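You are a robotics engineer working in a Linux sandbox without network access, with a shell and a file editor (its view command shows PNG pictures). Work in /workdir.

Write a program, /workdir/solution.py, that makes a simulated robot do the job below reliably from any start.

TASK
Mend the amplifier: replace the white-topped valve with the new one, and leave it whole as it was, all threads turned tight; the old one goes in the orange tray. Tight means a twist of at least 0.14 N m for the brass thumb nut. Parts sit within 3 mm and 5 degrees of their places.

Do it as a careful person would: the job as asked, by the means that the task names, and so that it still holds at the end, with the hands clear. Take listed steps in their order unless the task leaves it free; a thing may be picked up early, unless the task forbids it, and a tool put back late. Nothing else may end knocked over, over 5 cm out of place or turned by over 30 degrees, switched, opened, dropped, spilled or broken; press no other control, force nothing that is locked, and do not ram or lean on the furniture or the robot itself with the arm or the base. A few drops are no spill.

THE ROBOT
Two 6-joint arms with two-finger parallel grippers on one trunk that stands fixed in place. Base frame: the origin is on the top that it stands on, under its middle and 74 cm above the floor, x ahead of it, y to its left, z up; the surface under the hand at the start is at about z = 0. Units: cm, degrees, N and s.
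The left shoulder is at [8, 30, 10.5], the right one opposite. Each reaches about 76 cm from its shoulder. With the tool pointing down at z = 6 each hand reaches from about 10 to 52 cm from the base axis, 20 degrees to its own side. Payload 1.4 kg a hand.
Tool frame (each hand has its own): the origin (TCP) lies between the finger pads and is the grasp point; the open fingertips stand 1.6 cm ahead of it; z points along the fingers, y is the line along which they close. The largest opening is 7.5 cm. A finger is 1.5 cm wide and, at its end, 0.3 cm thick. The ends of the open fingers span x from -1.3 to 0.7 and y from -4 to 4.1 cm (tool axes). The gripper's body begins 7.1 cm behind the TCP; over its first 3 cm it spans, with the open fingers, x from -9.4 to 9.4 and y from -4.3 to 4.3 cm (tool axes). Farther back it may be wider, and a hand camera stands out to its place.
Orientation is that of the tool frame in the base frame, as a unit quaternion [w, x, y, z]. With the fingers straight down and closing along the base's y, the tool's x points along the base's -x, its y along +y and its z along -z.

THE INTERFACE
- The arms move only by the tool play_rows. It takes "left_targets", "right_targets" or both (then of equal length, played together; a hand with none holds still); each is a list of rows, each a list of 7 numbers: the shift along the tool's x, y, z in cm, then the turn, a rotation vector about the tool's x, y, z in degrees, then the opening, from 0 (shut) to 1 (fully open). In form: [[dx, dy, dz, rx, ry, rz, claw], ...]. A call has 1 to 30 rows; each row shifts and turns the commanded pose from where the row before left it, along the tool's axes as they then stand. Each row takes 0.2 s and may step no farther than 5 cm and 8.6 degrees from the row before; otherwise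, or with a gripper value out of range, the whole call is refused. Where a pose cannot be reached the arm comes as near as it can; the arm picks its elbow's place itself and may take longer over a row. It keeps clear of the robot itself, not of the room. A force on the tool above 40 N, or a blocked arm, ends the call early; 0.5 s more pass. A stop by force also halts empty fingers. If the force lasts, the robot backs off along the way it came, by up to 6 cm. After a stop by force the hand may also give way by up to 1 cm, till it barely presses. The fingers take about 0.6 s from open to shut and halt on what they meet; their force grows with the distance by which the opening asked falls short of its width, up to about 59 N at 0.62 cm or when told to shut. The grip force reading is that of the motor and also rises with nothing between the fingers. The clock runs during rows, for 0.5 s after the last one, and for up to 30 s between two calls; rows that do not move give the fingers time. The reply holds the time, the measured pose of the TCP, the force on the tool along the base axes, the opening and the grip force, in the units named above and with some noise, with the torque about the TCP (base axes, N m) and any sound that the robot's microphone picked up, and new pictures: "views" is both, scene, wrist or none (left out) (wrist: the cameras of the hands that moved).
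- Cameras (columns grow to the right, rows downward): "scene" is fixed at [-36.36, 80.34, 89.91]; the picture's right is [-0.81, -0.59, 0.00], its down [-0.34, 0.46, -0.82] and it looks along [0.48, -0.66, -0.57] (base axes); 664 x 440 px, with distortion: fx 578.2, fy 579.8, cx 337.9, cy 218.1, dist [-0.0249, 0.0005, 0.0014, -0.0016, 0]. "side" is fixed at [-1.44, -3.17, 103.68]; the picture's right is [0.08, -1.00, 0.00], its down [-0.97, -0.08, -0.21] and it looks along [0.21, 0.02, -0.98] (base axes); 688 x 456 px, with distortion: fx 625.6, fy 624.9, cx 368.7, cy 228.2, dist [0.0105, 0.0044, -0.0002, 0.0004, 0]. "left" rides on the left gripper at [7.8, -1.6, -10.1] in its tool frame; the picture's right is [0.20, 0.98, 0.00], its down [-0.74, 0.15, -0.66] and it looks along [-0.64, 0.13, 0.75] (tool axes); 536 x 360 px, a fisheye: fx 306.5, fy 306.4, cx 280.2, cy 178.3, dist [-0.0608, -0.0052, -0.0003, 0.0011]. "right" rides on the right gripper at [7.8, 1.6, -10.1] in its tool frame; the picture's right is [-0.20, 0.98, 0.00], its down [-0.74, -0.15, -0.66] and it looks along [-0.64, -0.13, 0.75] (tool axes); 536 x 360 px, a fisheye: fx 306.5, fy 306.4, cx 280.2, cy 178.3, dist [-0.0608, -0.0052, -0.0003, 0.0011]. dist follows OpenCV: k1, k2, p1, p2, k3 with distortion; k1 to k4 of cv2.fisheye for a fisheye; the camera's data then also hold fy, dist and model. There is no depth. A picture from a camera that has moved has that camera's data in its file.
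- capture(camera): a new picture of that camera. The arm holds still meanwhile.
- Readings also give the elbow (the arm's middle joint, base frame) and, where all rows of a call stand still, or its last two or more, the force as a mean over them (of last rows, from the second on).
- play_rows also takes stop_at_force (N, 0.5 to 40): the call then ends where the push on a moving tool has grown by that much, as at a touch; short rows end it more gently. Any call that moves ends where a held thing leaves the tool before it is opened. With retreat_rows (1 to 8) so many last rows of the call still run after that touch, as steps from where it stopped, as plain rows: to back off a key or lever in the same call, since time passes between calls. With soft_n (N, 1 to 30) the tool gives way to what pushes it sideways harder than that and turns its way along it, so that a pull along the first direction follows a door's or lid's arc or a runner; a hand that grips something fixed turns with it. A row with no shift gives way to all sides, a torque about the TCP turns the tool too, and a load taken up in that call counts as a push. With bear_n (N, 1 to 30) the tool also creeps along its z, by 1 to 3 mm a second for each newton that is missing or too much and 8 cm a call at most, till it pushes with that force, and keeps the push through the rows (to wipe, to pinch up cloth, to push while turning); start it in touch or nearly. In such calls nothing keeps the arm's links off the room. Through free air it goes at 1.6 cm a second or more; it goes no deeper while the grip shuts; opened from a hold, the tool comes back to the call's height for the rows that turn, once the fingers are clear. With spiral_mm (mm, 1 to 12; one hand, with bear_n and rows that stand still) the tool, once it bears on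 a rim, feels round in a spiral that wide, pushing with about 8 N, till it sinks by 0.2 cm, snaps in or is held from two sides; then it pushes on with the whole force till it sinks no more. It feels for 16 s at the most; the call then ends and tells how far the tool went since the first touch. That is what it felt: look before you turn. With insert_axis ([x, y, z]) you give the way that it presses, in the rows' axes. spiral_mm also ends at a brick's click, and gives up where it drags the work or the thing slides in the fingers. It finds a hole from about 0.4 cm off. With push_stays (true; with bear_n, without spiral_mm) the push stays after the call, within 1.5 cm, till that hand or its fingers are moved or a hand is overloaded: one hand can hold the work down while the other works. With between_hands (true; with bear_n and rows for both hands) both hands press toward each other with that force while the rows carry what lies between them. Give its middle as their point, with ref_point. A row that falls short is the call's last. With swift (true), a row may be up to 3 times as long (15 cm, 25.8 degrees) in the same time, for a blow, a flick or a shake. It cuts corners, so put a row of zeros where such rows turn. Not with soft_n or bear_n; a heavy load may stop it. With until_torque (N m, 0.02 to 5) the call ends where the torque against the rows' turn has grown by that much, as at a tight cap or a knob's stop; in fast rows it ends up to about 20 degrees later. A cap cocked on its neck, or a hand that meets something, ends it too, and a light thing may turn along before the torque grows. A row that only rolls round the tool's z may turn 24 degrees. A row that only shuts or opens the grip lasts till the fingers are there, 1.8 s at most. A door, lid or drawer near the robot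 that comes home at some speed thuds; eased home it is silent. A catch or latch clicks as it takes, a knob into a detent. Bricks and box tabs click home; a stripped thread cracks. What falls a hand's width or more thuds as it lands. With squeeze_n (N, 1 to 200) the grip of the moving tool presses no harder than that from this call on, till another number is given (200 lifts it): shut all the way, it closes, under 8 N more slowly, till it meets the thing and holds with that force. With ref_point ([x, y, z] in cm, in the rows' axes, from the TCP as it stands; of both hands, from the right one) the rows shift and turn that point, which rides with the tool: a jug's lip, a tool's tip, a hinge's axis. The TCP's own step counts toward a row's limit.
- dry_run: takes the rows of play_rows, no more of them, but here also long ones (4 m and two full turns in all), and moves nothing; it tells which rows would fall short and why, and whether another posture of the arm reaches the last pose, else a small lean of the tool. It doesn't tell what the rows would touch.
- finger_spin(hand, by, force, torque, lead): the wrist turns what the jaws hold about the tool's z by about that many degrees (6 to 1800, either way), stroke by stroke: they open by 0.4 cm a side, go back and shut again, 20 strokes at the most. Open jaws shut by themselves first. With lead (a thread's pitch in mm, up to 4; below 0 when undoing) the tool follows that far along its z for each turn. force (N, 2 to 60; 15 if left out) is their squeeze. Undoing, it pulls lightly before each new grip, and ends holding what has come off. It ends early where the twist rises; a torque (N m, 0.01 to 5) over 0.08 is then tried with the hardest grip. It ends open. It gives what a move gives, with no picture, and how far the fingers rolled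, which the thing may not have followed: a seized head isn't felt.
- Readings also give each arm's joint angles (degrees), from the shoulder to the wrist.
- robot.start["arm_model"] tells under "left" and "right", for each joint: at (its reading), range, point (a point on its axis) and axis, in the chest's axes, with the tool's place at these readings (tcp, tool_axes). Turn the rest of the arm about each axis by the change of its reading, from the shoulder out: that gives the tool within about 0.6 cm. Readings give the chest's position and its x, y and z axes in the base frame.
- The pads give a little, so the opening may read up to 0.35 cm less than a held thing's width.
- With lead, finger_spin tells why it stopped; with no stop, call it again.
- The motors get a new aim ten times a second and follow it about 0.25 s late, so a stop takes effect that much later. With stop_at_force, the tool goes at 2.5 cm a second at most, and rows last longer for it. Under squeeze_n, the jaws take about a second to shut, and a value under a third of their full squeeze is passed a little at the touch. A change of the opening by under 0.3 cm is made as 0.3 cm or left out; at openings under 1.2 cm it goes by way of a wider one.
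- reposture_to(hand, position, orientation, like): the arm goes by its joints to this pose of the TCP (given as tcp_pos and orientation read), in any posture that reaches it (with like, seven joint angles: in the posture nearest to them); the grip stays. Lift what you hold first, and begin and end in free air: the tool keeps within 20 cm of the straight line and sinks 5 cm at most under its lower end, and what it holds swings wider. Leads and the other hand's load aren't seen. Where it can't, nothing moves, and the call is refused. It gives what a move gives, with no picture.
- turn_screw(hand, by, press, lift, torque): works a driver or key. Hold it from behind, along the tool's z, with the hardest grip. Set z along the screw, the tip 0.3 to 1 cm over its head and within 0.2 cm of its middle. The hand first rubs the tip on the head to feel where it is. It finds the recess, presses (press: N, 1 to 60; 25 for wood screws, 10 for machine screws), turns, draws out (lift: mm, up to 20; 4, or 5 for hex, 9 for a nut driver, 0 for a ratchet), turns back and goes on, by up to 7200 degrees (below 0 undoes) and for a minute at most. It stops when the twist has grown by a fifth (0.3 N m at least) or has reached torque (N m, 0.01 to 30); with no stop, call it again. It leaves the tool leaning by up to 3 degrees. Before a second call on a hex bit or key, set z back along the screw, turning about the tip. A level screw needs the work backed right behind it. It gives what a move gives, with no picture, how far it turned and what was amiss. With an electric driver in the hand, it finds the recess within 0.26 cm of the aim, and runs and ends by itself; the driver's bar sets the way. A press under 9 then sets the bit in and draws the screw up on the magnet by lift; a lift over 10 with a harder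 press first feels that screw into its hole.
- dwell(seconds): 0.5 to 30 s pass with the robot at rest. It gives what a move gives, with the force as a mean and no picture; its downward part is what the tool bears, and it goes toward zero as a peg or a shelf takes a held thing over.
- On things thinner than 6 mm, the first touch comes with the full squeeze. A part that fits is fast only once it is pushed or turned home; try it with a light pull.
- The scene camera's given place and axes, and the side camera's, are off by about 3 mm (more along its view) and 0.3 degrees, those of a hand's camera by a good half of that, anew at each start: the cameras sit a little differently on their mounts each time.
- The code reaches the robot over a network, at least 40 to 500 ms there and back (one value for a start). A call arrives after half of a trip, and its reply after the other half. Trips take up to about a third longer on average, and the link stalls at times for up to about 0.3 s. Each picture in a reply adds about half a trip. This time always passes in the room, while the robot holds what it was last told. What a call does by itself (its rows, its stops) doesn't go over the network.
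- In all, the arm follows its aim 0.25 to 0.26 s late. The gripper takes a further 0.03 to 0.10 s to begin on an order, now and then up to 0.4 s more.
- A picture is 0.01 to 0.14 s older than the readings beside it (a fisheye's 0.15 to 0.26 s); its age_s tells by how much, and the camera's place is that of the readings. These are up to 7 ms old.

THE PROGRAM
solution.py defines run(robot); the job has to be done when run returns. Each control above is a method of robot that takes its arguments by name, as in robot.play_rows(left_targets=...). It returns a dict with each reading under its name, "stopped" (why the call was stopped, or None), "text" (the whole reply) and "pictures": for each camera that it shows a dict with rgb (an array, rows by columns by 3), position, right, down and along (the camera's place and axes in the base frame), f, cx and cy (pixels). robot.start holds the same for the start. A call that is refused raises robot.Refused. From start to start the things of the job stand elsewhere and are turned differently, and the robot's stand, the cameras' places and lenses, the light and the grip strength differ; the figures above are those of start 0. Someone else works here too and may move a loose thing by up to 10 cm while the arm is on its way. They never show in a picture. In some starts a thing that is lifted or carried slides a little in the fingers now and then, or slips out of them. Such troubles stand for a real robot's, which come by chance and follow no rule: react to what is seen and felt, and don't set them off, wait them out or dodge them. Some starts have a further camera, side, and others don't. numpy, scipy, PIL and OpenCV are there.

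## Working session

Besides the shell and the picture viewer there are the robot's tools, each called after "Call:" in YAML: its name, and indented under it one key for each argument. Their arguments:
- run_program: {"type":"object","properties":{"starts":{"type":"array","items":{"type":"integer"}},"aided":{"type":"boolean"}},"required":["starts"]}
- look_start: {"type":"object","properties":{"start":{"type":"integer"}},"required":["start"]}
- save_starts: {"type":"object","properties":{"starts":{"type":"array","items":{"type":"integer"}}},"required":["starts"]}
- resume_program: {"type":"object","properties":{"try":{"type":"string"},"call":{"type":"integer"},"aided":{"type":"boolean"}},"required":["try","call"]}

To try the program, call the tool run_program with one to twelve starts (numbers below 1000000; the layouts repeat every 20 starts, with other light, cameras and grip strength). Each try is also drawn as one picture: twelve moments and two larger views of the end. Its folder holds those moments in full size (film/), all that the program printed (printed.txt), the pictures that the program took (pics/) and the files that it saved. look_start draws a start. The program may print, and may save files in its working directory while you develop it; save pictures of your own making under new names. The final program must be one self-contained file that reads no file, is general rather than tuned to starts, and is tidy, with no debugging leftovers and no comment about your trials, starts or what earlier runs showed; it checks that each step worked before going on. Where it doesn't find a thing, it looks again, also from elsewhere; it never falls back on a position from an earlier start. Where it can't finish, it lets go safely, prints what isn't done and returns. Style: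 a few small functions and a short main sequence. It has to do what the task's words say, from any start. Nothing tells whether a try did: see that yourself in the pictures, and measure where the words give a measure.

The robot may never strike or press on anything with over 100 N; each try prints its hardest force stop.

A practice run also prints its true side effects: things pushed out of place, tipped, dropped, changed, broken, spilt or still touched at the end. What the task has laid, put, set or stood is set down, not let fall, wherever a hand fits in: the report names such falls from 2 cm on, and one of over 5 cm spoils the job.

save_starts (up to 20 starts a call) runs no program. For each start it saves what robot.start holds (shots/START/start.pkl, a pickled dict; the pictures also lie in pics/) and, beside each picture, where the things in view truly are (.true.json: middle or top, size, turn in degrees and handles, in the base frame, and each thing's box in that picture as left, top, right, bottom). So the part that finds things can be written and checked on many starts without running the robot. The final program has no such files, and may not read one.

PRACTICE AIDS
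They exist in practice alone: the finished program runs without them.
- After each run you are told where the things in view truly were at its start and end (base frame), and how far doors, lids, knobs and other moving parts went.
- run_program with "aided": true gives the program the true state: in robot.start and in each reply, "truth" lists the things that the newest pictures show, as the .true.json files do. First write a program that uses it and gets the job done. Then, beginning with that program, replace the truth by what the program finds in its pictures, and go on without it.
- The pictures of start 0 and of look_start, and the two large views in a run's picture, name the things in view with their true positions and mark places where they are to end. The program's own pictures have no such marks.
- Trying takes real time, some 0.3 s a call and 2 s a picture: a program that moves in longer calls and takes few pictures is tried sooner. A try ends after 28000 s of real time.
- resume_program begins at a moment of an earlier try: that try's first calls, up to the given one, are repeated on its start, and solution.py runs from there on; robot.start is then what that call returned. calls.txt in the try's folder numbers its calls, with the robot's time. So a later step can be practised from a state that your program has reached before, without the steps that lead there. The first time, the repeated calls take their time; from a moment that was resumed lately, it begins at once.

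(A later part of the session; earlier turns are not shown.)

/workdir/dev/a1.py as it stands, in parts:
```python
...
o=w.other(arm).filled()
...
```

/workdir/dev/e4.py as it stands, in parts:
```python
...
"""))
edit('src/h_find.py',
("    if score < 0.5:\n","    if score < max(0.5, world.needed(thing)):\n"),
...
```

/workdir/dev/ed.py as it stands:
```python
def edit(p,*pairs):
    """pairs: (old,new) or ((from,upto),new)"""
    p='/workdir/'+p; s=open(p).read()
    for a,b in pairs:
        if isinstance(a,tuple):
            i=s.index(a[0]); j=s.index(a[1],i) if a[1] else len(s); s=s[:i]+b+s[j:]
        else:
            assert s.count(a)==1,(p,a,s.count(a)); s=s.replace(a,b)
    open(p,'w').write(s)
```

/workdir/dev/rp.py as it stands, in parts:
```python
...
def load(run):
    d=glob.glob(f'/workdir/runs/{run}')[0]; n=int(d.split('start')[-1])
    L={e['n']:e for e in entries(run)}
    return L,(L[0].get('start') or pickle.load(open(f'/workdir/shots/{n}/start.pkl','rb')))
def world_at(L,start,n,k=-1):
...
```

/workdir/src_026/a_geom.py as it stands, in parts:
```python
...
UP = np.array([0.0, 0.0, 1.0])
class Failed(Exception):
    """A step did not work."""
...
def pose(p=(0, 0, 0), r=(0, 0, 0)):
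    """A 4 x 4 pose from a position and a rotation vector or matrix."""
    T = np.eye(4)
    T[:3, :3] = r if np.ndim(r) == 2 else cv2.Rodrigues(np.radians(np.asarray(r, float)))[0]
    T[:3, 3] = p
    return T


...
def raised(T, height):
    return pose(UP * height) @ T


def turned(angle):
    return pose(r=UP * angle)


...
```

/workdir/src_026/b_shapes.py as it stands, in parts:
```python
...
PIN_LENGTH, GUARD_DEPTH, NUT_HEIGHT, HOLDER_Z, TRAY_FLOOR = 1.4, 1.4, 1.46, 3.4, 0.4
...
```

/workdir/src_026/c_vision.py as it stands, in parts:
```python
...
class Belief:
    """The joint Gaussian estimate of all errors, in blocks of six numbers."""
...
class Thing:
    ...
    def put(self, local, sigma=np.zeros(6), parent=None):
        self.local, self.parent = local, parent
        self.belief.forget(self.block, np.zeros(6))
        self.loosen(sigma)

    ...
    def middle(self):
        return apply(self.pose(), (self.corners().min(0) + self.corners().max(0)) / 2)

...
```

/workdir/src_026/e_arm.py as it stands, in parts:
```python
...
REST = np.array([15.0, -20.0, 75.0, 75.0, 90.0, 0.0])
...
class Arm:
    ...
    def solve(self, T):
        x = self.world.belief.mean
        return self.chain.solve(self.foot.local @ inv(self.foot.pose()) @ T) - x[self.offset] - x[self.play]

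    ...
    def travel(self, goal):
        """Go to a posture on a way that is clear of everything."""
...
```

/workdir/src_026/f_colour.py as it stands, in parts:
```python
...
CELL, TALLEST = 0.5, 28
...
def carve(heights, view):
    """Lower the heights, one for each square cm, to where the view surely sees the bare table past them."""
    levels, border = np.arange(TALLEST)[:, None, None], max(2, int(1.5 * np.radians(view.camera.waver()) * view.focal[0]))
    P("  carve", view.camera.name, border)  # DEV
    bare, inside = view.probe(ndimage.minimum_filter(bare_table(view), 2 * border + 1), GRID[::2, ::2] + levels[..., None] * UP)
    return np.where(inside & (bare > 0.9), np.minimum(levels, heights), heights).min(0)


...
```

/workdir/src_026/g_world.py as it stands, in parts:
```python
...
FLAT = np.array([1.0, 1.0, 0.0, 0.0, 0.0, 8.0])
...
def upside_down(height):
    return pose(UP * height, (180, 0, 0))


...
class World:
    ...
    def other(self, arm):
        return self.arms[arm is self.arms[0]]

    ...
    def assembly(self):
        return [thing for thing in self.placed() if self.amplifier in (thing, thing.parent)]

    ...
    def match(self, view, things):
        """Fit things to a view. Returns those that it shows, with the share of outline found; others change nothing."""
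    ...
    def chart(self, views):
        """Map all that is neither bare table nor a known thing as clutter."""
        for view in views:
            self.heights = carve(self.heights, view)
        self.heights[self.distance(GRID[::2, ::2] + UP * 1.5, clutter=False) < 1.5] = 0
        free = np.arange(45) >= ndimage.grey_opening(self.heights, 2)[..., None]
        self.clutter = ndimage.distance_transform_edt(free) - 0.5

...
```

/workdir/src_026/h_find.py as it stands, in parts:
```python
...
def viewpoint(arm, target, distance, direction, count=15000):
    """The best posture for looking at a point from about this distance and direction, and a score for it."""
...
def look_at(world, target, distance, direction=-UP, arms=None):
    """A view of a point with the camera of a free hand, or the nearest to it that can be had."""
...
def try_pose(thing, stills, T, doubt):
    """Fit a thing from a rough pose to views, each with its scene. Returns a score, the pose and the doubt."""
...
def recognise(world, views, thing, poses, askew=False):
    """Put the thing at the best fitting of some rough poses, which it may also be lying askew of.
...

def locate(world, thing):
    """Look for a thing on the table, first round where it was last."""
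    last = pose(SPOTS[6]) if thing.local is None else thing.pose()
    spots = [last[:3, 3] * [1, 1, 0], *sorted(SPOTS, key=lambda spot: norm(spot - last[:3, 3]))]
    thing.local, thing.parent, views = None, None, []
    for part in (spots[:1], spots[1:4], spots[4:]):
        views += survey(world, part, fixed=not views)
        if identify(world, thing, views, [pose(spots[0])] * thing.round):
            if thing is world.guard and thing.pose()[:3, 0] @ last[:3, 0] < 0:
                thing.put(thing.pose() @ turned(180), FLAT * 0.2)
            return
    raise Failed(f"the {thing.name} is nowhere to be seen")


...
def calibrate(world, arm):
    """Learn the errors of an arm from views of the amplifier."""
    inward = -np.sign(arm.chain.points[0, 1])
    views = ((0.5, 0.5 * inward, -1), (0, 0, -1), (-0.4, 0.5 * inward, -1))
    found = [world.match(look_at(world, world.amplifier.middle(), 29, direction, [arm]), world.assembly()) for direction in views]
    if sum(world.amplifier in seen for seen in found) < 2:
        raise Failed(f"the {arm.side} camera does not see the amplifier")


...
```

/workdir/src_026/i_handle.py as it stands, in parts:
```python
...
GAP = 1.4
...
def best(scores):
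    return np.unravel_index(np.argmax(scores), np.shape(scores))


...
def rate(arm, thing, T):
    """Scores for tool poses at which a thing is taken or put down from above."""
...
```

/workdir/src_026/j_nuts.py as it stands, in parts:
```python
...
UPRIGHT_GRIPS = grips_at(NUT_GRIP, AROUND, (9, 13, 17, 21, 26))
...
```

```bash
cd /workdir; for d in runs/02[2-6]_start*; do grep -E "recognise thumb|look" $d/log.txt | awk -v d=$d '/recognise/{n++; a[n]=$0; next} {if(n>=3){print d, $1, a[n]}; n=0}' | cut -c6-150; done | head -50; echo; for d in runs/026_start*; do grep -E "recognise thumb|look" $d/log.txt | awk -v d=$d '/recognise/{n++; a[n]=$0; next} {if(n==1){print d, $1, a[n]}; n=0}' | cut -c6-150; done | awk '{printf "%s ", $6}'
```

```text
022_start19 #221 recognise thumb nut [-0.04  0.01] [27.4  -0.79 15.4 ] lean 0
022_start19 #236 recognise thumb nut [0.72 0.68 0.32 0.33 0.29 0.31 0.27 0.32 0.32 0.36] [30.67 10.38 -0.  ] lean 0
022_start19 #732 recognise thumb nut [0.75 0.65 0.32 0.31 0.35 0.29 0.35 0.35 0.29 0.31] [25.2  12.17  0.  ] lean 0
022_start20 #169 recognise thumb nut [0.21 0.27] [20.85  6.66 15.4 ] lean 0
022_start20 #188 recognise thumb nut [0.23 0.18] [21.44  6.74 14.8 ] lean 0
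022_start20 #220 recognise thumb nut [0.24 0.16] [21.43  6.74 14.8 ] lean 0
022_start20 #238 recognise thumb nut [0.27 0.2 ] [21.36  6.54 14.8 ] lean 0
022_start20 #258 recognise thumb nut [0.25 0.14] [21.38  6.68 14.8 ] lean 0
022_start20 #290 recognise thumb nut [0.23 0.22] [21.42  6.6  14.8 ] lean 0
022_start20 #308 recognise thumb nut [0.24 0.24] [21.39  6.7  14.8 ] lean 0
022_start20 #326 recognise thumb nut [0.26 0.25] [21.51  6.56 14.8 ] lean 0
022_start20 #359 recognise thumb nut [0.22 0.19] [21.37  6.81 14.8 ] lean 0
022_start20 #376 recognise thumb nut [0.27 0.19] [21.53  6.74 14.8 ] lean 0
022_start20 #395 recognise thumb nut [0.29 0.24] [21.41  6.77 14.8 ] lean 0
022_start20 #426 recognise thumb nut [0.26 0.21] [21.34  6.69 14.8 ] lean 0
022_start20 #443 recognise thumb nut [0.12 0.14] [20.77  6.64 15.4 ] lean 0
022_start20 #462 recognise thumb nut [0.24 0.32] [20.97  6.87 15.4 ] lean 0
022_start25 #762 recognise thumb nut [0.77 0.71 0.36 0.31 0.28 0.3  0.34 0.33 0.32 0.35] [ 29.28 -34.52   0.  ] lean 0
022_start31 #179 recognise thumb nut [0.79 0.48] [33.25 13.14 14.8 ] lean 0
023_start20 #186 recognise thumb nut [0.27 0.24 0.27 0.21 0.29 0.69 0.34 0.3  0.3  0.42 0.41 0.33] [21.74  8.05 15.83] lean 90
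023_start20 #216 recognise thumb nut [0.75 0.64 0.32 0.3  0.4  0.27 0.3  0.36 0.38 0.32] [19.33 21.7  -0.  ] lean 0
023_start39 #374 recognise thumb nut [0.86 0.55 0.86 0.7  0.38 0.44 0.36 0.38 0.44 0.4  0.38 0.32] [ 14.99 -11.57  14.8 ] lean 0
023_start44 #1016 recognise thumb nut [0.72 0.66 0.32 0.28 0.32 0.32 0.26 0.35 0.32 0.28] [ 27.61 -27.17   0.  ] lean 0
023_start52 #564 recognise thumb nut [0.76 0.68 0.24 0.34 0.32 0.3  0.25 0.25 0.31 0.34] [20.44 38.61 -0.  ] lean 0
023_start52 #828 recognise thumb nut [0.7  0.76 0.32 0.27 0.25 0.29 0.26 0.31 0.4  0.26] [ 35.72 -23.31   1.46] lean 180
023_start52 #857 recognise thumb nut [0.36 0.28 0.33 0.57 0.32 0.27 0.18 0.3  0.38 0.15] [39.81 -9.93  1.03] lean 90
023_start52 #887 recognise thumb nut [0.29 0.19 0.32 0.51 0.51 0.28 0.35 0.39 0.41 0.29] [ 39.71 -16.42   1.03] lean 90
023_start52 #917 recognise thumb nut [0.31 0.25 0.23 0.4  0.35 0.25 0.26 0.71 0.31 0.28] [ 36.52 -19.36   1.03] lean 90
024_start21 #206 recognise thumb nut [0.47 0.71 0.32 0.29 0.4  0.35 0.3  0.36 0.41 0.33] [40.22 17.17  1.46] lean 180
024_start21 #226 recognise thumb nut [0.39 0.6  0.18 0.22 0.21 0.09 0.15 0.21 0.14 0.21] [40.32 17.23  1.46] lean 180
024_start21 #265 recognise thumb nut [ 0.02  0.04  0.02  0.17 -0.01 -0.03  0.02  0.04  0.06 -0.01  0.09 -0.  ] [14.1  13.4  16.26] lean 180
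024_start21 #285 recognise thumb nut [-0.05  0.   -0.05  0.01  0.13  0.01  0.02  0.03  0.05 -0.02 -0.08  0.04] [13.08 13.83 15.83] lean 90
024_start21 #325 recognise thumb nut [-0.08 -0.08 -0.08 -0.01 -0.06 -0.08  0.15 -0.05 -0.03 -0.05 -0.04 -0.03] [14.01 10.54 15.83] lean 90
024_start21 #349 recognise thumb nut [ 0.08  0.01  0.08  0.08  0.06  0.11  0.26  0.03 -0.06  0.18  0.13  0.02] [14.45 14.03 15.83] lean 90
024_start21 #371 recognise thumb nut [0.02 0.24 0.02 0.01 0.08 0.11 0.01 0.04 0.12 0.03 0.18 0.03] [17.52 14.76 15.4 ] lean 0
024_start21 #413 recognise thumb nut [ 0.24 -0.08  0.24  0.15  0.04 -0.05  0.04  0.03  0.05 -0.03  0.09 -0.08] [18.17 12.91 14.8 ] lean 0
024_start21 #436 recognise thumb nut [0.51 0.71 0.37 0.3  0.37 0.32 0.3  0.29 0.33 0.38] [30.88 35.31  1.46] lean 180
024_start21 #469 recognise thumb nut [0.35 0.28 0.27 0.35 0.77 0.79 0.3  0.22 0.35 0.25] [28.41 21.48  1.03] lean 90
024_start21 #632 recognise thumb nut [-0.05 -0.01 -0.05  0.   -0.08 -0.08 -0.08 -0.02 -0.08 -0.01 -0.04  0.04] [22.91 -5.72 15.83] lean 90
024_start21 #661 recognise thumb nut [ 0.29  0.17  0.29  0.09  0.25  0.17  0.12  0.08  0.15  0.05 -0.05  0.08] [22.37 -6.37 14.8 ] lean 0
024_start21 #711 recognise thumb nut [ 0.1   0.11  0.1  -0.03  0.05  0.05  0.18  0.09  0.06  0.    0.06  0.12] [24.05 -6.31 15.83] lean 90
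024_start21 #1070 recognise thumb nut [-0.08  0.08 -0.08  0.06 -0.05 -0.03  0.02 -0.08 -0.03 -0.03  0.08  0.06] [18.53 13.16 15.83] lean 90
024_start21 #1106 recognise thumb nut [ 0.05  0.02  0.05 -0.03  0.06  0.14  0.04 -0.05  0.1   0.04  0.05  0.09] [12.65  7.86 15.83] lean 90
024_start21 #1152 recognise thumb nut [-0.08 -0.05 -0.08  0.01 -0.02 -0.08 -0.05 -0.01 -0.05 -0.02  0.07 -0.03] [18.14 11.99 15.83] lean 90
024_start21 #1172 recognise thumb nut [ 0.06 -0.05  0.06  0.11  0.07 -0.02 -0.01 -0.05 -0.08  0.   -0.08  0.01] [16.87  6.82 16.26] lean 180
024_start21 #1200 recognise thumb nut [-0.05  0.16 -0.05  0.03 -0.02 -0.01  0.07  0.03  0.06  0.08 -0.07 -0.05] [19.41 10.71 15.4 ] lean 0
024_start21 #1247 recognise thumb nut [ 0.11  0.12  0.11 -0.08  0.15 -0.08  0.1  -0.08  0.16 -0.05  0.06  0.01] [14.99 13.23 15.83] lean 90
024_start21 #1266 recognise thumb nut [ 0.11 -0.05  0.11  0.01 -0.06 -0.03 -0.07  0.08 -0.01  0.05 -0.08 -0.05] [17.02 11.38 14.8 ] lean 0
024_start21 #1296 recognise thumb nut [-0.03  0.01 -0.03 -0.08 -0.05  0.07  0.05  0.04  0.03  0.04  0.01  0.12] [10.65  9.1  15.83] lean 90
024_start21 #1342 recognise thumb nut [ 0.02  0.13  0.02  0.   -0.08 -0.08  0.06 -0.03 -0.03  0.06 -0.05  0.06] [17.68 11.3  15.4 ] lean 0

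[0.87] [0.83] [0.89] [0.89] [0.72] [0.94] [0.91] [0.75] [0.81] [0.96] [0.92] [0.93] [0.95] [0.9] [0.91] [0.86] [0.86] [0.92] [0.91] [0.92] [0.87] [0.89] [0.88] [0.93] 
```

```bash
cd /workdir; cat src/c_vision.py
```

```text
# ---------------------------------------------------------------- seeing

GAMMA = 2.0


class Belief:
    """The joint Gaussian estimate of all errors, in blocks of six numbers."""

    def __init__(self):
        self.mean, self.cov = np.zeros(0), np.zeros((0, 0))

    def add(self, sigma):
        block = np.arange(6) + len(self.mean)
        self.mean, self.cov = np.pad(self.mean, (0, 6)), np.pad(self.cov, (0, 6))
        self.forget(block, sigma)
        return block

    def forget(self, block, sigma, keep=0.0):
        """Keep only a share of what is known of a block; the rest is drawn anew with this spread."""
        keep = np.broadcast_to(keep, 6)
        self.mean[block] *= keep
        self.cov[block] *= keep[:, None]
        self.cov[:, block] *= keep
        self.loosen(block, sigma * np.sqrt(1 - keep ** 2))

    def loosen(self, block, sigma, axes=np.eye(6)):
        self.cov[np.ix_(block, block)] += axes * np.square(sigma) @ axes.T + 1e-8 * np.eye(6)

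    def save(self):
        return self.mean.copy(), self.cov.copy()

    def restore(self, saved):
        self.mean, self.cov = saved[0].copy(), saved[1].copy()


class Thing:
    """A rigid thing, placed in the base frame or on a parent (another thing or a hand)."""

    def __init__(self, name, solids, belief, **traits):
        self.name, self.solids, self.belief = name, solids, belief
        self.block, self.local, self.parent = belief.add(np.zeros(6)), None, None
        self.round, self.keyed, self.cast, self.seat = False, False, 0, None
        self.__dict__.update(traits)

    def put(self, local, sigma=np.zeros(6), parent=None):
        self.local, self.parent = local, parent
        self.belief.forget(self.block, np.zeros(6))
        self.loosen(sigma)

    def twin(self, belief):
        """A copy in another belief, which stays where this thing now is."""
        return Thing(self.name, self.solids, belief, round=self.round, local=self.pose())

    def move_to(self, parent, sigma):
        """From now on the thing rides on this parent."""
        self.put(inv(parent.pose()) @ self.pose() if parent else self.pose(), sigma, parent)

    def loosen(self, sigma, frame=None):
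        """Allow for an unknown shift and turn about the axes of a frame (by default the thing's own)."""
        D = np.eye(4) if frame is None else inv(self.pose()) @ frame
        axes = np.kron(np.eye(2), D[:3, :3])
        axes[:3, 3:] = np.radians(np.cross(D[:3, 3], D[:3, :3].T).T)
        axes[5] *= not self.round
        self.belief.loosen(self.block, sigma, axes)

    def relative(self, x=None):
        error = (self.belief.mean if x is None else x)[self.block]
        return self.local @ pose(error[:3], error[3:])

    def pose(self, x=None):
        return self.parent.pose(x) @ self.relative(x) if self.parent else self.relative(x)

    def corners(self):
        return np.vstack([solid.points for solid in self.solids])

    def middle(self):
        return apply(self.pose(), (self.corners().min(0) + self.corners().max(0)) / 2)

    def waver(self):
        """By how many degrees the turn of the thing is in doubt."""
        draws = np.random.default_rng(0).multivariate_normal(self.belief.mean, self.belief.cov, 30, check_valid="ignore")
        return np.std([rotvec(inv(self.pose()) @ self.pose(x)) for x in draws])

    def blocks(self):
        return [*self.block, *(self.parent.blocks() if self.parent else [])]


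def tones(rgb):
    """Brightness, redness and yellowness on a log scale, where differences do not depend on light and cast."""
    r, g, b = np.moveaxis(np.log(np.asarray(rgb, np.float32) + 14), -1, 0)
    return np.stack([(r + g + b) * 0.1, r - g, g - b], -1)


def sample(image, uv):
    flat = uv.reshape(len(uv), -1, 2).astype(np.float32)
    values = cv2.remap(image, flat, None, cv2.INTER_LINEAR, borderMode=cv2.BORDER_REPLICATE)
    return values.reshape(uv.shape[:-1] + image.shape[2:])


class View:
    """A picture, its lens, the camera (a Thing) that took it and the balls (x, y, z, radius) that stand in its way."""

    def __init__(self, picture, camera, balls):
        rgb = np.asarray(picture["rgb"], np.float32)
        self.tones = tones(cv2.GaussianBlur(rgb, (0, 0), 0.6)) - camera.cast
        self.light = cv2.GaussianBlur((rgb / 255) ** GAMMA, (0, 0), 0.6)
        self.size = np.array(rgb.shape[1::-1])
        self.focal = np.array([picture["f"], picture.get("fy", picture["f"])])
        self.middle = np.array([picture["cx"], picture["cy"]])
        self.dist = np.asarray(picture.get("dist", np.zeros(5)), float)
        self.fisheye = picture.get("model") == "fisheye"
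        self.camera, self.eye = camera, camera.pose()
        self.centres, self.radii = apply(inv(self.eye), balls[:, :3]), balls[:, 3]

    def pixels(self, points):
        """Pixels of points given in the camera's frame."""
        k, flat = self.dist, points[..., :2]
        if self.fisheye:
            t = np.arctan2(norm(flat), points[..., 2])[..., None]
            xy = unit(flat) * t * np.polyval([*k[3::-1], 1], np.minimum(t * t, 3))
        else:
            xy = flat / np.maximum(points[..., 2:], 1e-3)
            r = np.minimum(np.sum(xy * xy, -1, keepdims=True), 2)
            xy = xy * (np.polyval([k[4], k[1], k[0], 1], r) + 2 * (xy @ k[[3, 2]])[..., None]) + r * k[[3, 2]]
        return xy * self.focal + self.middle

    def rays(self, uv):
        K = np.array([[self.focal[0], 0, self.middle[0]], [0, self.focal[1], self.middle[1]], [0, 0, 1]])
        undistort = cv2.fisheye.undistortPoints if self.fisheye else cv2.undistortPoints
        xy = undistort(np.asarray(uv, float).reshape(-1, 1, 2), K, self.dist)[:, 0]
        return unit(np.c_[xy, np.ones(len(xy))])

    def shows(self, uv, border=4):
        inside = ((uv > border) & (uv < self.size - 1 - border)).all(-1)
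        return inside & (norm((uv - self.middle) / self.focal) < 0.93)

    def probe(self, image, points):
        """What an image of this view holds at points of the room, and whether they lie in it."""
        uv = self.pixels(apply(inv(self.eye), points))
        return sample(image, uv), self.shows(uv)


def first_hits(view, things, uv):
    """For each pixel the nearest solid (None for the table or an arm) and its distance."""
    rays, eye = view.rays(uv), view.camera.pose()
    along = rays @ view.centres.T
    blocked = (along > 0) & (norm(view.centres) ** 2 - along ** 2 < view.radii ** 2)
    solids, depths = [None], [np.where(blocked, along, 1e4).min(1)]
    for thing in things:
        C = inv(thing.pose()) @ eye
        local = rays @ C[:3, :3].T
        for solid in thing.solids:
            solids.append(solid)
            depths.append(solid.depth(C[:3, 3], local))
    return np.array(solids, object)[np.argmin(depths, 0)], np.min(depths, 0)


class Outline:
    """The visible outline of some things in a view, with the change of colour expected across it."""

    def __init__(self, view, things, scene):
        self.view, self.things = view, list(things)
        rows = []
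        for k, thing in enumerate(things):
            C = inv(view.camera.pose()) @ thing.pose()
            eye = inv(C)[:3, 3]
            for solid in (s for s in thing.solids if s.seen):
                points, along = solid.outline(eye, 4 * norm(solid.centre - eye) / view.focal[0])
                uv = view.pixels(apply(C, np.stack([points, points + along * 0.01, points * 0.99 + solid.centre * 0.01])))
                out = unit(uv[1] - uv[0])[:, ::-1] * [1, -1]
                out *= np.sign(np.sum(out * (uv[0] - uv[2]), 1))[:, None]
                rows.append((points, uv[0], out, np.full(len(out), k), np.full(len(out), solid), norm(points - eye)))
        points, uv, out, owner, solid, depth = map(np.concatenate, zip(*rows))
        keep = view.shows(uv) & (view.focal[0] * np.array([s.radius for s in solid]) > 2 * depth)
        hit, far = first_hits(view, scene, np.clip(np.vstack([uv - out * 0.7, uv + out * 2]), 0, view.size))
        (inner, outer), far = hit.reshape(2, -1), far[len(uv):]
        inside = np.array([s.colour for s in solid])
        outside = np.array([s.colour if s else "table" for s in outer])
        jump = tones([COLOURS[c] for c in inside]) - tones([COLOURS[c] for c in outside])
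        keep &= (inner == solid) & (norm(jump) > 0.1) & (outside != "glass") & (far > depth - 1)
        self.points, self.out, self.owner, self.solid = points[keep], out[keep], owner[keep], solid[keep]
        self.jump, self.shiny = jump[keep], (np.isin(inside, SHINY) | np.isin(outside, SHINY))[keep]

    def pixels(self, x=None):
        to_camera = inv(self.view.camera.pose(x))
        T = np.array([to_camera @ thing.pose(x) for thing in self.things])[self.owner]
        return self.view.pixels(np.einsum("nij,nj->ni", T[:, :3, :3], self.points) + T[:, :3, 3])

    def jacobian(self, x, free):
        uv = self.pixels(x)
        return uv, np.stack([self.pixels(x + 1e-3 * step) - uv for step in np.eye(len(x))[free]], -1) * 1e3

    def agreement(self, image, uv, gap):
        """How well (0 to 1) the colours to both sides of the pixels uv[..., point, :] fit the outline."""
        seen = sample(image, uv - self.out * gap) - sample(image, uv + self.out * gap)
        size = np.maximum(norm(self.jump), 0.1)
        along = np.sum(seen * self.jump, -1) / size
        fit = along * np.abs(along) / (norm(seen) + 1e-6) / size
        return np.clip(np.where(self.shiny, np.maximum(fit, np.minimum(norm(seen) * 3, 0.5)), fit) * 1.4, 0, 1)

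    def edges(self, uv, reach):
        """The offset in pixels from each point to the fitting edge nearby, and the trust in it."""
        offsets = np.arange(-reach - 0.5, reach + 0.6, 0.5)
        line = uv + offsets[:, None, None] * self.out
        slope = norm(sample(self.view.light, line + self.out * 0.7) - sample(self.view.light, line - self.out * 0.7))
        before, here, after = slope[:-2], slope[1:-1], slope[2:]
        trust = self.agreement(self.view.tones, line[1:-1], 1.6) * here / (here + 0.012) * (here >= before) * (here > after)
        best = (trust * here ** 0.3 * np.exp(-(offsets[1:-1, None] / reach) ** 2)).argmax(0), np.arange(len(uv))
        peak = 0.25 * (after - before)[best] / np.maximum((2 * here - before - after)[best], 1e-3)
        return offsets[1:-1][best[0]] + np.clip(peak, -0.25, 0.25), trust[best]


def search(outline, belief, free, rounds=7, tries=500):
    """Move the estimate to where the outline fits best, by ever narrower random draws from the prior."""
    uv, J = outline.jacobian(belief.mean, free)
    root = np.linalg.cholesky(belief.cov[np.ix_(free, free)] + 1e-9 * np.eye(len(free)))
    _, gain, modes = np.linalg.svd(J.reshape(-1, len(free)) @ root / np.sqrt(len(uv)), full_matrices=False)
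    basis = root @ modes[gain > 1].T
    if gain[0] < 1.5:
        return
    moves, gain = (J @ basis).reshape(-1, basis.shape[1]).T, gain[gain > 1]
    rng, elite = np.random.default_rng(0), np.zeros((1, len(gain)))
    for spread in np.geomspace(1.3 * gain[0], 0.8, rounds):
        blur = np.clip(spread / 3, 1, 4)
        draws = elite[rng.integers(len(elite), size=tries)] + rng.normal(size=(tries, len(gain))) * np.minimum(spread / gain, 1.3)
        draws = np.vstack([elite, draws])
        image = cv2.GaussianBlur(outline.view.tones, (0, 0), blur * 0.7)
        score = outline.agreement(image, uv + (draws @ moves).reshape(len(draws), -1, 2), 1.5 * blur).mean(1)
        elite = draws[np.argsort(0.002 * np.sum(draws ** 2, 1) - score)[:12]]
    belief.mean[free] += basis @ elite[0]


def fit(view, things, scene, belief):
    """Update the belief from one view. Returns for each thing the share of its outline found, and its length.

    Blur makes a thing look a little larger or smaller all round, so that part of the misses is not used.
    """
    outline = Outline(view, things, scene)
    free = np.unique(view.camera.blocks() + [i for thing in things for i in thing.blocks()])
    prior, P = belief.mean.copy(), belief.cov[:, free]
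    if len(outline.owner) >= 8:
        search(outline, belief, free)
    for reach, tolerance, renew in ((4, 2.0, True), (2.5, 1.0, False), (2, 0.6, True)):
        outline = Outline(view, things, scene) if renew else outline
        if len(outline.owner) < 8:
            belief.mean = prior
            return [(0.0, 0)] * len(things)
        uv, J = outline.jacobian(belief.mean, free)
        H = np.einsum("ni,nik->nk", outline.out, J)
        miss, trust = outline.edges(uv, reach)
        wanted = miss + H @ (belief.mean - prior)[free]
        for _ in range(5):
            weights = (outline.owner == np.arange(len(things))[:, None]) * trust / (1 + (miss / tolerance) ** 2) ** 2
            weighted = H.T * weights.sum(0) - (weights @ H).T / (weights.sum(1) + 1) @ weights
            gain = P @ inv(np.eye(len(free)) + weighted @ H @ P[free])
            belief.mean = prior + gain @ weighted @ wanted
            miss = wanted - H @ (belief.mean - prior)[free]
    shrink = gain @ weighted @ H @ P.T
    belief.cov = belief.cov - (shrink + shrink.T) / 2
    found = (np.abs(miss) < 1) & (trust > 0.2)
    view.dots = outline.pixels().astype(np.float32), found  # DEV
    return [(found[outline.owner == k].sum() / max(1, n), n) for k, n in enumerate(np.bincount(outline.owner, minlength=len(things)))]
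```

```bash
cd /workdir; for d in runs/024_start{37,43,47,62,56,9,13,5} runs/02[56]_start*; do [ -f $d/log.txt ] && grep -E "recognise thumb|look" $d/log.txt | awk -v d=$d '/recognise/{n++; a[n]=$0; next} {if(n>=3){print d, $1, a[n]}; n=0}' | cut -c6-150; done | grep -E "0\.[5-9][0-9]* .*\] \[" | head -30
```

```text
024_start37 #549 recognise thumb nut [0.34 0.34 0.25 0.42 0.65 0.42 0.26 0.29 0.36 0.28] [10.14 21.6   1.03] lean 90
024_start37 #592 recognise thumb nut [0.38 0.37 0.33 0.59 0.59 0.34 0.23 0.22 0.25 0.25] [10.27 21.51  1.03] lean 90
024_start37 #633 recognise thumb nut [0.37 0.23 0.3  0.67 0.65 0.36 0.33 0.5  0.49 0.33] [10.11 21.62  1.03] lean 90
024_start37 #676 recognise thumb nut [0.33 0.34 0.28 0.59 0.65 0.22 0.31 0.31 0.43 0.21] [10.21 21.56  1.03] lean 90
024_start37 #719 recognise thumb nut [0.33 0.31 0.23 0.66 0.65 0.41 0.28 0.28 0.33 0.23] [10.15 21.57  1.03] lean 90
024_start9 #235 recognise thumb nut [0.16 0.16 0.16 0.11 0.34 0.24 0.29 0.63 0.63 0.29 0.24 0.36] [13.6  11.52 15.83] lean 90
024_start9 #266 recognise thumb nut [0.61 0.54 0.23 0.18 0.3  0.24 0.2  0.18 0.22 0.3 ] [34.36 35.66 -0.  ] lean 0
025_start21 #327 recognise thumb nut [0.28 0.16 0.36 0.3  0.25 0.28 0.53 0.37 0.21 0.32] [ 17.04 -41.51   1.03] lean 90
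025_start21 #414 recognise thumb nut [0.19 0.16 0.47 0.48 0.37 0.23 0.65 0.63 0.35 0.24] [ 15.28 -40.47   1.03] lean 90
025_start21 #456 recognise thumb nut [0.42 0.37 0.3  0.5  0.56 0.32 0.35 0.58 0.41 0.35] [ 14.78 -38.05   1.03] lean 90
026_start103 #580 recognise thumb nut [0.75 0.62 0.32 0.02 0.26 0.39 0.36 0.29 0.25 0.33] [39.75 31.02  0.  ] lean 0
026_start105 #702 recognise thumb nut [0.71 0.63 0.33 0.38 0.35 0.34 0.35 0.37 0.37 0.29] [ 34.29 -22.19   0.  ] lean 0
026_start108 #632 recognise thumb nut [0.7  0.76 0.32 0.24 0.31 0.25 0.28 0.17 0.26 0.29] [ 17.55 -22.1    1.46] lean 180
026_start108 #672 recognise thumb nut [0.86 0.72 0.33 0.32 0.29 0.27 0.32 0.33 0.31 0.32] [ 20.36 -35.7   -0.  ] lean 0
026_start111 #605 recognise thumb nut [0.85 0.76 0.27 0.34 0.3  0.25 0.27 0.34 0.37 0.43] [23.89 27.34  0.  ] lean 0
026_start111 #819 recognise thumb nut [0.81 0.77 0.32 0.31 0.31 0.34 0.37 0.33 0.23 0.3 ] [23.85 27.28  0.  ] lean 0
```

```bash
cd /workdir/dev; cat > nu1.py <<'E'
from rp import *
import sys
P=lambda *a:None
for run in sys.argv[1:]:
    L,st=load(run); out=[]; was=None; prev=[]
    for n in sorted(L):
        e=L[n]
        if 'fits' not in e or e.get('control')!='capture' or e['args']['camera'] not in('left','right'): continue
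        s=e['fits'][-1]['state']; k=('left','right').index(e['args']['camera']); held=s['arms'][k]['held']
        if held and held[1] in(4,5) and held!=was and len(prev)>1 and L[prev[-1]]['fits'][-1]['state']['things'][held[1]][1] is None:
            row=[]
            for m in (prev[-2],prev[-1],n):
                w,arm,view=world_at(L,st,m); nut=w.things[held[1]]; T=nut.pose()
                twin=nut.twin(Belief()); v=copy.copy(view); v.camera=view.camera.twin(twin.belief)
                scene=[o.twin(Belief()) for o in w.scene() if o is not nut]
                Ts=[T,T@upside_down(NUT_HEIGHT)]
                if T[2,2]<0: Ts=Ts[::-1]
                r=[try_pose(twin,[(v,scene)],X,FLAT*0.15+[0,0,.03,0,0,0])[0] for X in Ts]
                row.append('%.2f %+.2f'%(r[0],r[0]-r[1]))
            print(run,n,'up %.1f'%T[2,2],' | '.join(row),flush=True)
        was=held; prev.append(n)
E
timeout 500 python3 nu1.py 026_start108 026_start103 026_start105 026_start100 026_start101 026_start111 024_start21 023_start52 2>&1 | tail -30
```

```text
026_start108 482 up 1.0 0.84 +0.18 | 0.77 +0.22 | 0.80 +0.45
026_start108 642 up -1.0 0.81 +0.19 | 0.55 -0.17 | 0.62 +0.11
026_start108 683 up 1.0 0.88 +0.22 | 0.88 +0.38 | 0.82 +0.44
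026_start103 589 up 1.0 0.89 +0.32 | 0.76 +0.25 | 0.79 +0.39
026_start103 815 up 1.0 0.90 +0.38 | 0.77 +0.23 | 0.77 +0.38
026_start105 502 up 1.0 0.94 +0.36 | 0.87 +0.29 | 0.82 +0.40
026_start105 679 up 1.0 0.91 +0.39 | 0.84 +0.36 | 0.74 +0.42
026_start105 712 up 1.0 0.91 +0.28 | 0.88 +0.39 | 0.76 +0.54
026_start100 479 up 1.0 0.82 +0.28 | 0.80 +0.22 | 0.76 +0.39
026_start100 635 up 1.0 0.85 +0.31 | 0.87 +0.22 | 0.80 +0.29
026_start101 547 up 1.0 0.93 +0.43 | 0.88 +0.38 | 0.88 +0.42
026_start101 756 up 1.0 0.87 +0.29 | 0.86 +0.35 | 0.76 +0.42
026_start111 626 up 1.0 0.91 +0.32 | 0.90 +0.33 | 0.82 +0.44
026_start111 831 up 1.0 0.93 +0.33 | 0.90 +0.33 | 0.72 +0.30
024_start21 238 up -1.0 0.48 -0.14 | 0.41 -0.27 | 0.25 -0.12
024_start21 446 up -1.0 0.35 -0.47 | 0.27 -0.39 | 0.37 -0.19
024_start21 1030 up 0.1 0.64 +0.06 | 0.62 +0.00 | 0.54 +0.07
023_start52 542 up 1.0 0.80 +0.29 | 0.69 +0.18 | 0.76 +0.40
023_start52 577 up 1.0 0.84 +0.29 | 0.70 +0.15 | 0.78 +0.39
023_start52 807 up 1.0 0.90 +0.32 | 0.88 +0.34 | 0.76 +0.52
023_start52 840 up -1.0 0.59 -0.22 | 0.24 -0.09 | 0.40 -0.15
023_start52 868 up -0.0 0.58 +0.02 | 0.53 +0.01 | 0.43 -0.14
023_start52 898 up 0.0 0.84 +0.27 | 0.51 +0.02 | 0.80 +0.29
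023_start52 927 up 0.2 0.48 -0.07 | 0.52 -0.01 | 0.59 -0.06
023_start52 943 up 1.0 0.96 +0.32 | 0.92 +0.33 | 0.74 +0.37
```

```bash
cd /workdir/dev; cat > vp1.py <<'E'
from rp import *
P=lambda *a:None
L,st=load('026_start103')
views=[]
for n in (10,12,14):
    w,arm,v=world_at(L,st,n); views.append(carve(np.full_like(w.heights,TALLEST),v))
a=w.arms[0]; ims=[]
for rep in range(2):
    print([round(viewpoint(a,w.amplifier.middle(),29,d)[1],1) for d in ((0.5,-0.5,-1),(0,0,-1),(-0.4,-0.5,-1))])
    ims.append(cv2.resize(np.uint8(w.heights*9)[::-1,::-1],None,fx=4,fy=4,interpolation=0))
    for h in views: w.heights=np.minimum(w.heights,h)
    w.chart([])
im=np.dstack([np.hstack(ims)]*3)
pics=[cv2.resize(list(L[n]['reply']['pictures'].values())[0]['rgb'][...,::-1],(520,345)) for n in (7,8)]
cv2.imwrite('/workdir/v/z.png',np.vstack([im,np.hstack(pics)]))
E
python3 vp1.py; grep -h "viewpoint" /workdir/runs/026_start*/log.txt | awk '{print $NF}' | awk '$1<1' | tr '\n' ' '; for s in /workdir/runs/026_start*; do grep -m6 viewpoint $s/log.txt | awk '{printf "%s ", $NF}'; echo; done
```

```text
-6.3 -5.9 0.5 -6.6 -6.1 -6.5 3.1 3.0 3.4 3.1 2.9 3.8 
3.2 2.8 2.9 3.0 3.2 3.6 
3.6 4.0 2.6 2.4 1.6 3.0 
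3.1 3.0 2.9 -6.3 -5.9 0.5 
2.6 -6.1 -6.5 2.8 3.0 3.9 
3.1 2.7 2.8 2.9 2.9 4.1 
3.1 2.9 3.0 2.8 3.0 3.7 
3.1 3.1 3.3 3.2 2.7 3.4 
3.1 3.1 2.9 2.8 3.0 3.9 
3.1 3.0 2.4 2.5 2.4 1.5 
3.1 3.3 3.3 2.9 2.9 3.4 
3.7 3.5 3.7 3.1 2.8 3.0 Traceback (most recent call last):
  File "/workdir/dev/vp1.py", line 6, in <module>
    w,arm,v=world_at(L,st,n); views.append(carve(np.full_like(w.heights,TALLEST),v))
                                           ~~~~~^^^^^^^^^^^^^^^^^^^^^^^^^^^^^^^^^^^
  File "/workdir/src/f_colour.py", line 34, in carve
    P("  carve", view.camera.name, border)  # DEV
    ^
NameError: name 'P' is not defined. Did you mean: 'UP'?
```

View /workdir/v/z.png

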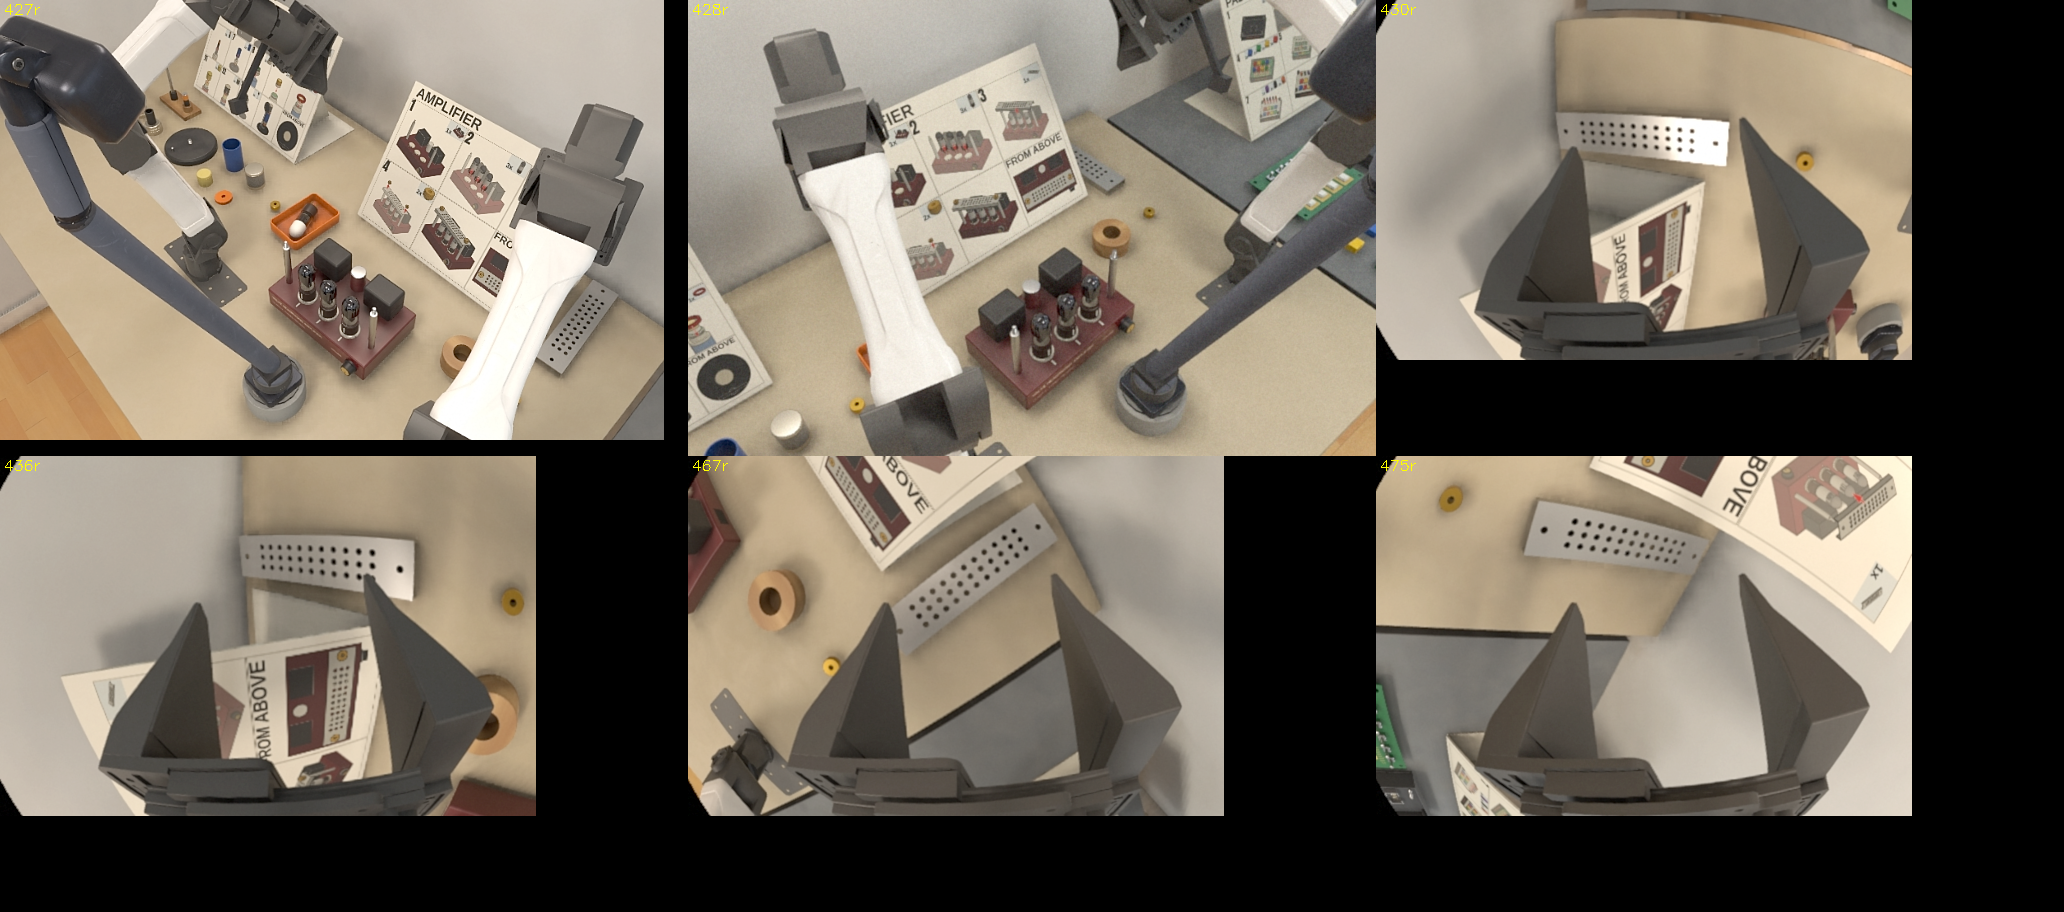

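```bash
cd /workdir/dev; sed -i 's/^P=lambda \*a:None/import lib; lib.P=lambda *a:None/' vp1.py; python3 vp1.py && echo drawn
```

```text
[np.float64(3.1), np.float64(-6.3), np.float64(-5.7)]
[np.float64(2.7), np.float64(3.1), np.float64(2.7)]
drawn
```

View /workdir/v/z.png

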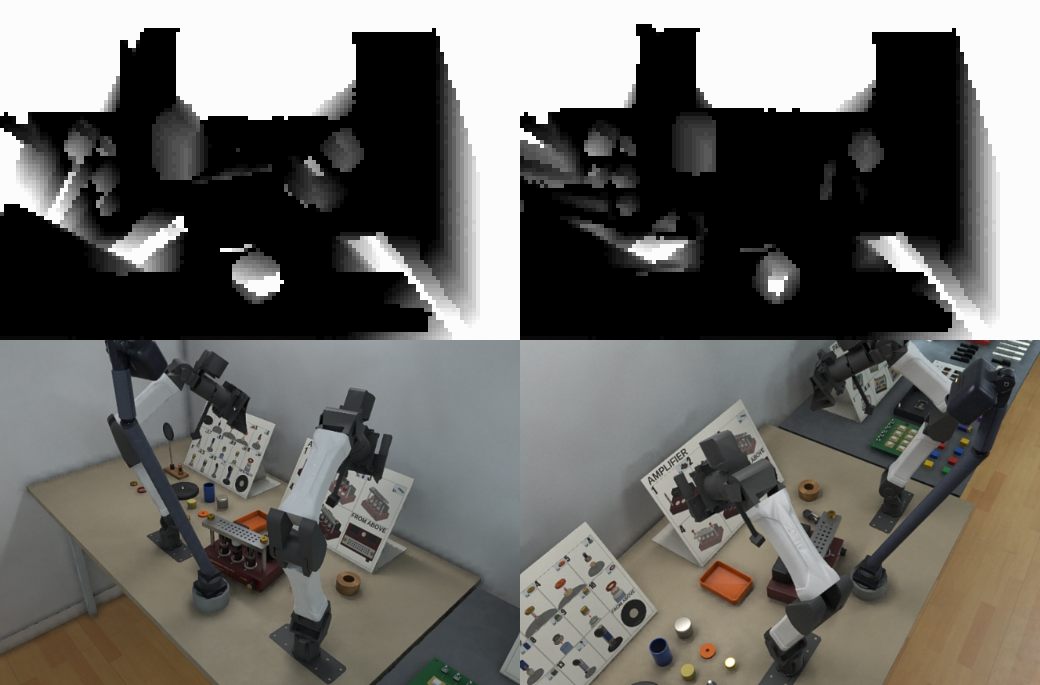

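```bash
cd /workdir/dev; cat > e6.py <<'E'
from ed import edit
edit('src/h_find.py',
(("    inward = -np.sign(arm.chain.points[0, 1])","        raise Failed(f\"the {arm.side} camera does not see"),
'''    inward, found = -np.sign(arm.chain.points[0, 1]), 0
    for direction in ((0.5, 0.5 * inward, -1), (0, 0, -1), (-0.4, 0.5 * inward, -1)):
        view = look_at(world, world.amplifier.middle(), 29, direction, [arm])
        if world.amplifier in world.match(view, world.assembly()):
            world.chart([view])
            found += 1
    if found < 2:
'''),
("def locate(world, thing):",
'''def find_neck(world, nut):
    """Find which way up a nut stands, by a look from as near as if to take it."""
    upright, arms = pose(nut.middle() - UP * NUT_HEIGHT / 2), [arm for arm in world.arms if not arm.held]
    scores = [rate(arm, nut, upright @ UPRIGHT_GRIPS) for arm in arms]
    side, k = best(scores)
    if np.isfinite(scores[side][k]):
        arm = arms[side]
        world.other(arm).travel(REST)
        arm.opening = nut.width + GAP
        arm.travel(arm.solve(raised(upright @ UPRIGHT_GRIPS[k], nut.lift)))
        if not recognise(world, [world.view(arm.camera)], nut, upright @ nut.rests[:2]):
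            raise Failed(f"the {nut.name} is not where it was")


def locate(world, thing):'''),
('''                thing.put(thing.pose() @ turned(180), FLAT * 0.2)
''','''                thing.put(thing.pose() @ turned(180), FLAT * 0.2)
            if thing in world.nuts and not thing.parent and abs(thing.pose()[2, 2]) > 0.9:
                find_neck(world, thing)
'''))
E
python3 e6.py; grep -n "parent" ../src/h_find.py | head -20; cat mkfault.py
```

```text
74:    parts = [Thing(part.name, part.solids, twin.belief, local=part.relative(), parent=twin) for part in world.things if part.parent is thing]
79:        stills.append((copy.copy(view), parts + [other.twin(Belief()) for other in world.scene() if thing not in (other, other.parent)]))
105:        looks = [close] if views[-1].camera.parent else [[view] for view in views]
154:    thing.local, thing.parent, views = None, None, []
160:            if thing in world.nuts and not thing.parent and abs(thing.pose()[2, 2]) > 0.9:
233:        if camera.parent:
234:            world.match(world.view(camera, picture), [camera.parent.hand])
"""mkfault.py START:name:count:(dx,dy,dz|flip|wall|tight) ... -> x_fault.py"""
import sys,pickle,numpy as np
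F=[]
for a in sys.argv[1:]:
    n,name,count,d=a.split(':'); s=pickle.load(open(f'/workdir/shots/{n}/start.pkl','rb'))
    F.append((list(map(float,s['pictures']['scene']['position']))+list(map(float,s['left_tcp_pos'])),name,int(count),d if d.isalpha() else eval(d)))
open('x_fault.py','w').write(f'FAULTS={F!r}\n'+open('fault_body.py').read())
```

```bash
cd /workdir/dev; python3 - <<'E'
from ed import edit
edit('src/h_find.py',("thing in world.nuts and not thing.parent and abs","thing in world.nuts and abs"))
E
cat fault_body.py; grep -n -A14 "FAULT" ../runs/025_start35/log.txt | cut -c1-220 | head -40
```

```text
_carry=carry; _count={}; _wake=wake; _nudge=nudge
def _mine(w):
    s=w.robot.start; key=np.r_[s['pictures']['scene']['position'],s['left_tcp_pos']]
    return [f[1:] for f in FAULTS if abs(key-f[0]).max()<.03]
def wake(w):
    w.new.all_grips=w.new.grips
    if any(f[2]=='tight' for f in _mine(w)):
        z=apply(w.new.grips,[PAD])[:,0,2]; w.new.grips=w.new.grips[z>4]; print('test: few grips')
    if any(f[2]=='noside' for f in _mine(w)): w.cameras=w.cameras[:1]; print('test: no side')
    if any(f[2]=='handfind' for f in _mine(w)): _count['blind']=1; w.cameras=w.cameras[:1]; print('test: hand find')
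    _wake(w)
_identify=identify
def identify(w,t,views,hints=()):
    if t is w.amplifier and _count.get('blind') and not hints:
        views=[v for v in views if v.camera.parent]
        if not views: return False
    return _identify(w,t,views,hints)
def nudge(w,t):
    _nudge(w,t); w.new.grips=w.new.all_grips
def carry(arm,place):
    t=arm.held; w=arm.world
    _count[t.name]=_count.get(t.name,0)+1
    for name,count,d in _mine(w):
        if t.name.replace(' ','_')==name and _count[t.name]==count and d not in('tight','noside','handfind'):
            print('test drop',name,'at call',NCALL[0]); P('TEST DROP',NCALL[0])
            if d=='flip':
                T=random_poses(w.rng,150000,(15,-35,3),(45,35,16)); T=T[(T[:,2,2]<.3)&((abs(T[:,2,0])<.3)|t.round)]
                pts=apply(T,t.balls[:,:3]); T=T[(w.distance(pts*[1,1,0]+UP,[t]).min(1)>2.5)&(pts[...,2].min(1)>1.5)]
                T=T[arm.margin(holding(arm,T),OPEN,[t])>1]
                if not len(T): print('no flip pose'); continue
                k=np.argmin(T[:,2,2]*25+T[:,2,3]); P('flip',len(T),T[k,:3,3],lean(T[k])); print('flip',T[k,:3,3],lean(T[k]))
                arm.travel(arm.solve(holding(arm,T[k])))
            else: arm.slide(pose(w.amplifier.pose()[:3,:3]@d)@arm.tool())
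            arm.jaws(t.width+1.5); arm.jaws(0,25)
    return _carry(arm,place)
```

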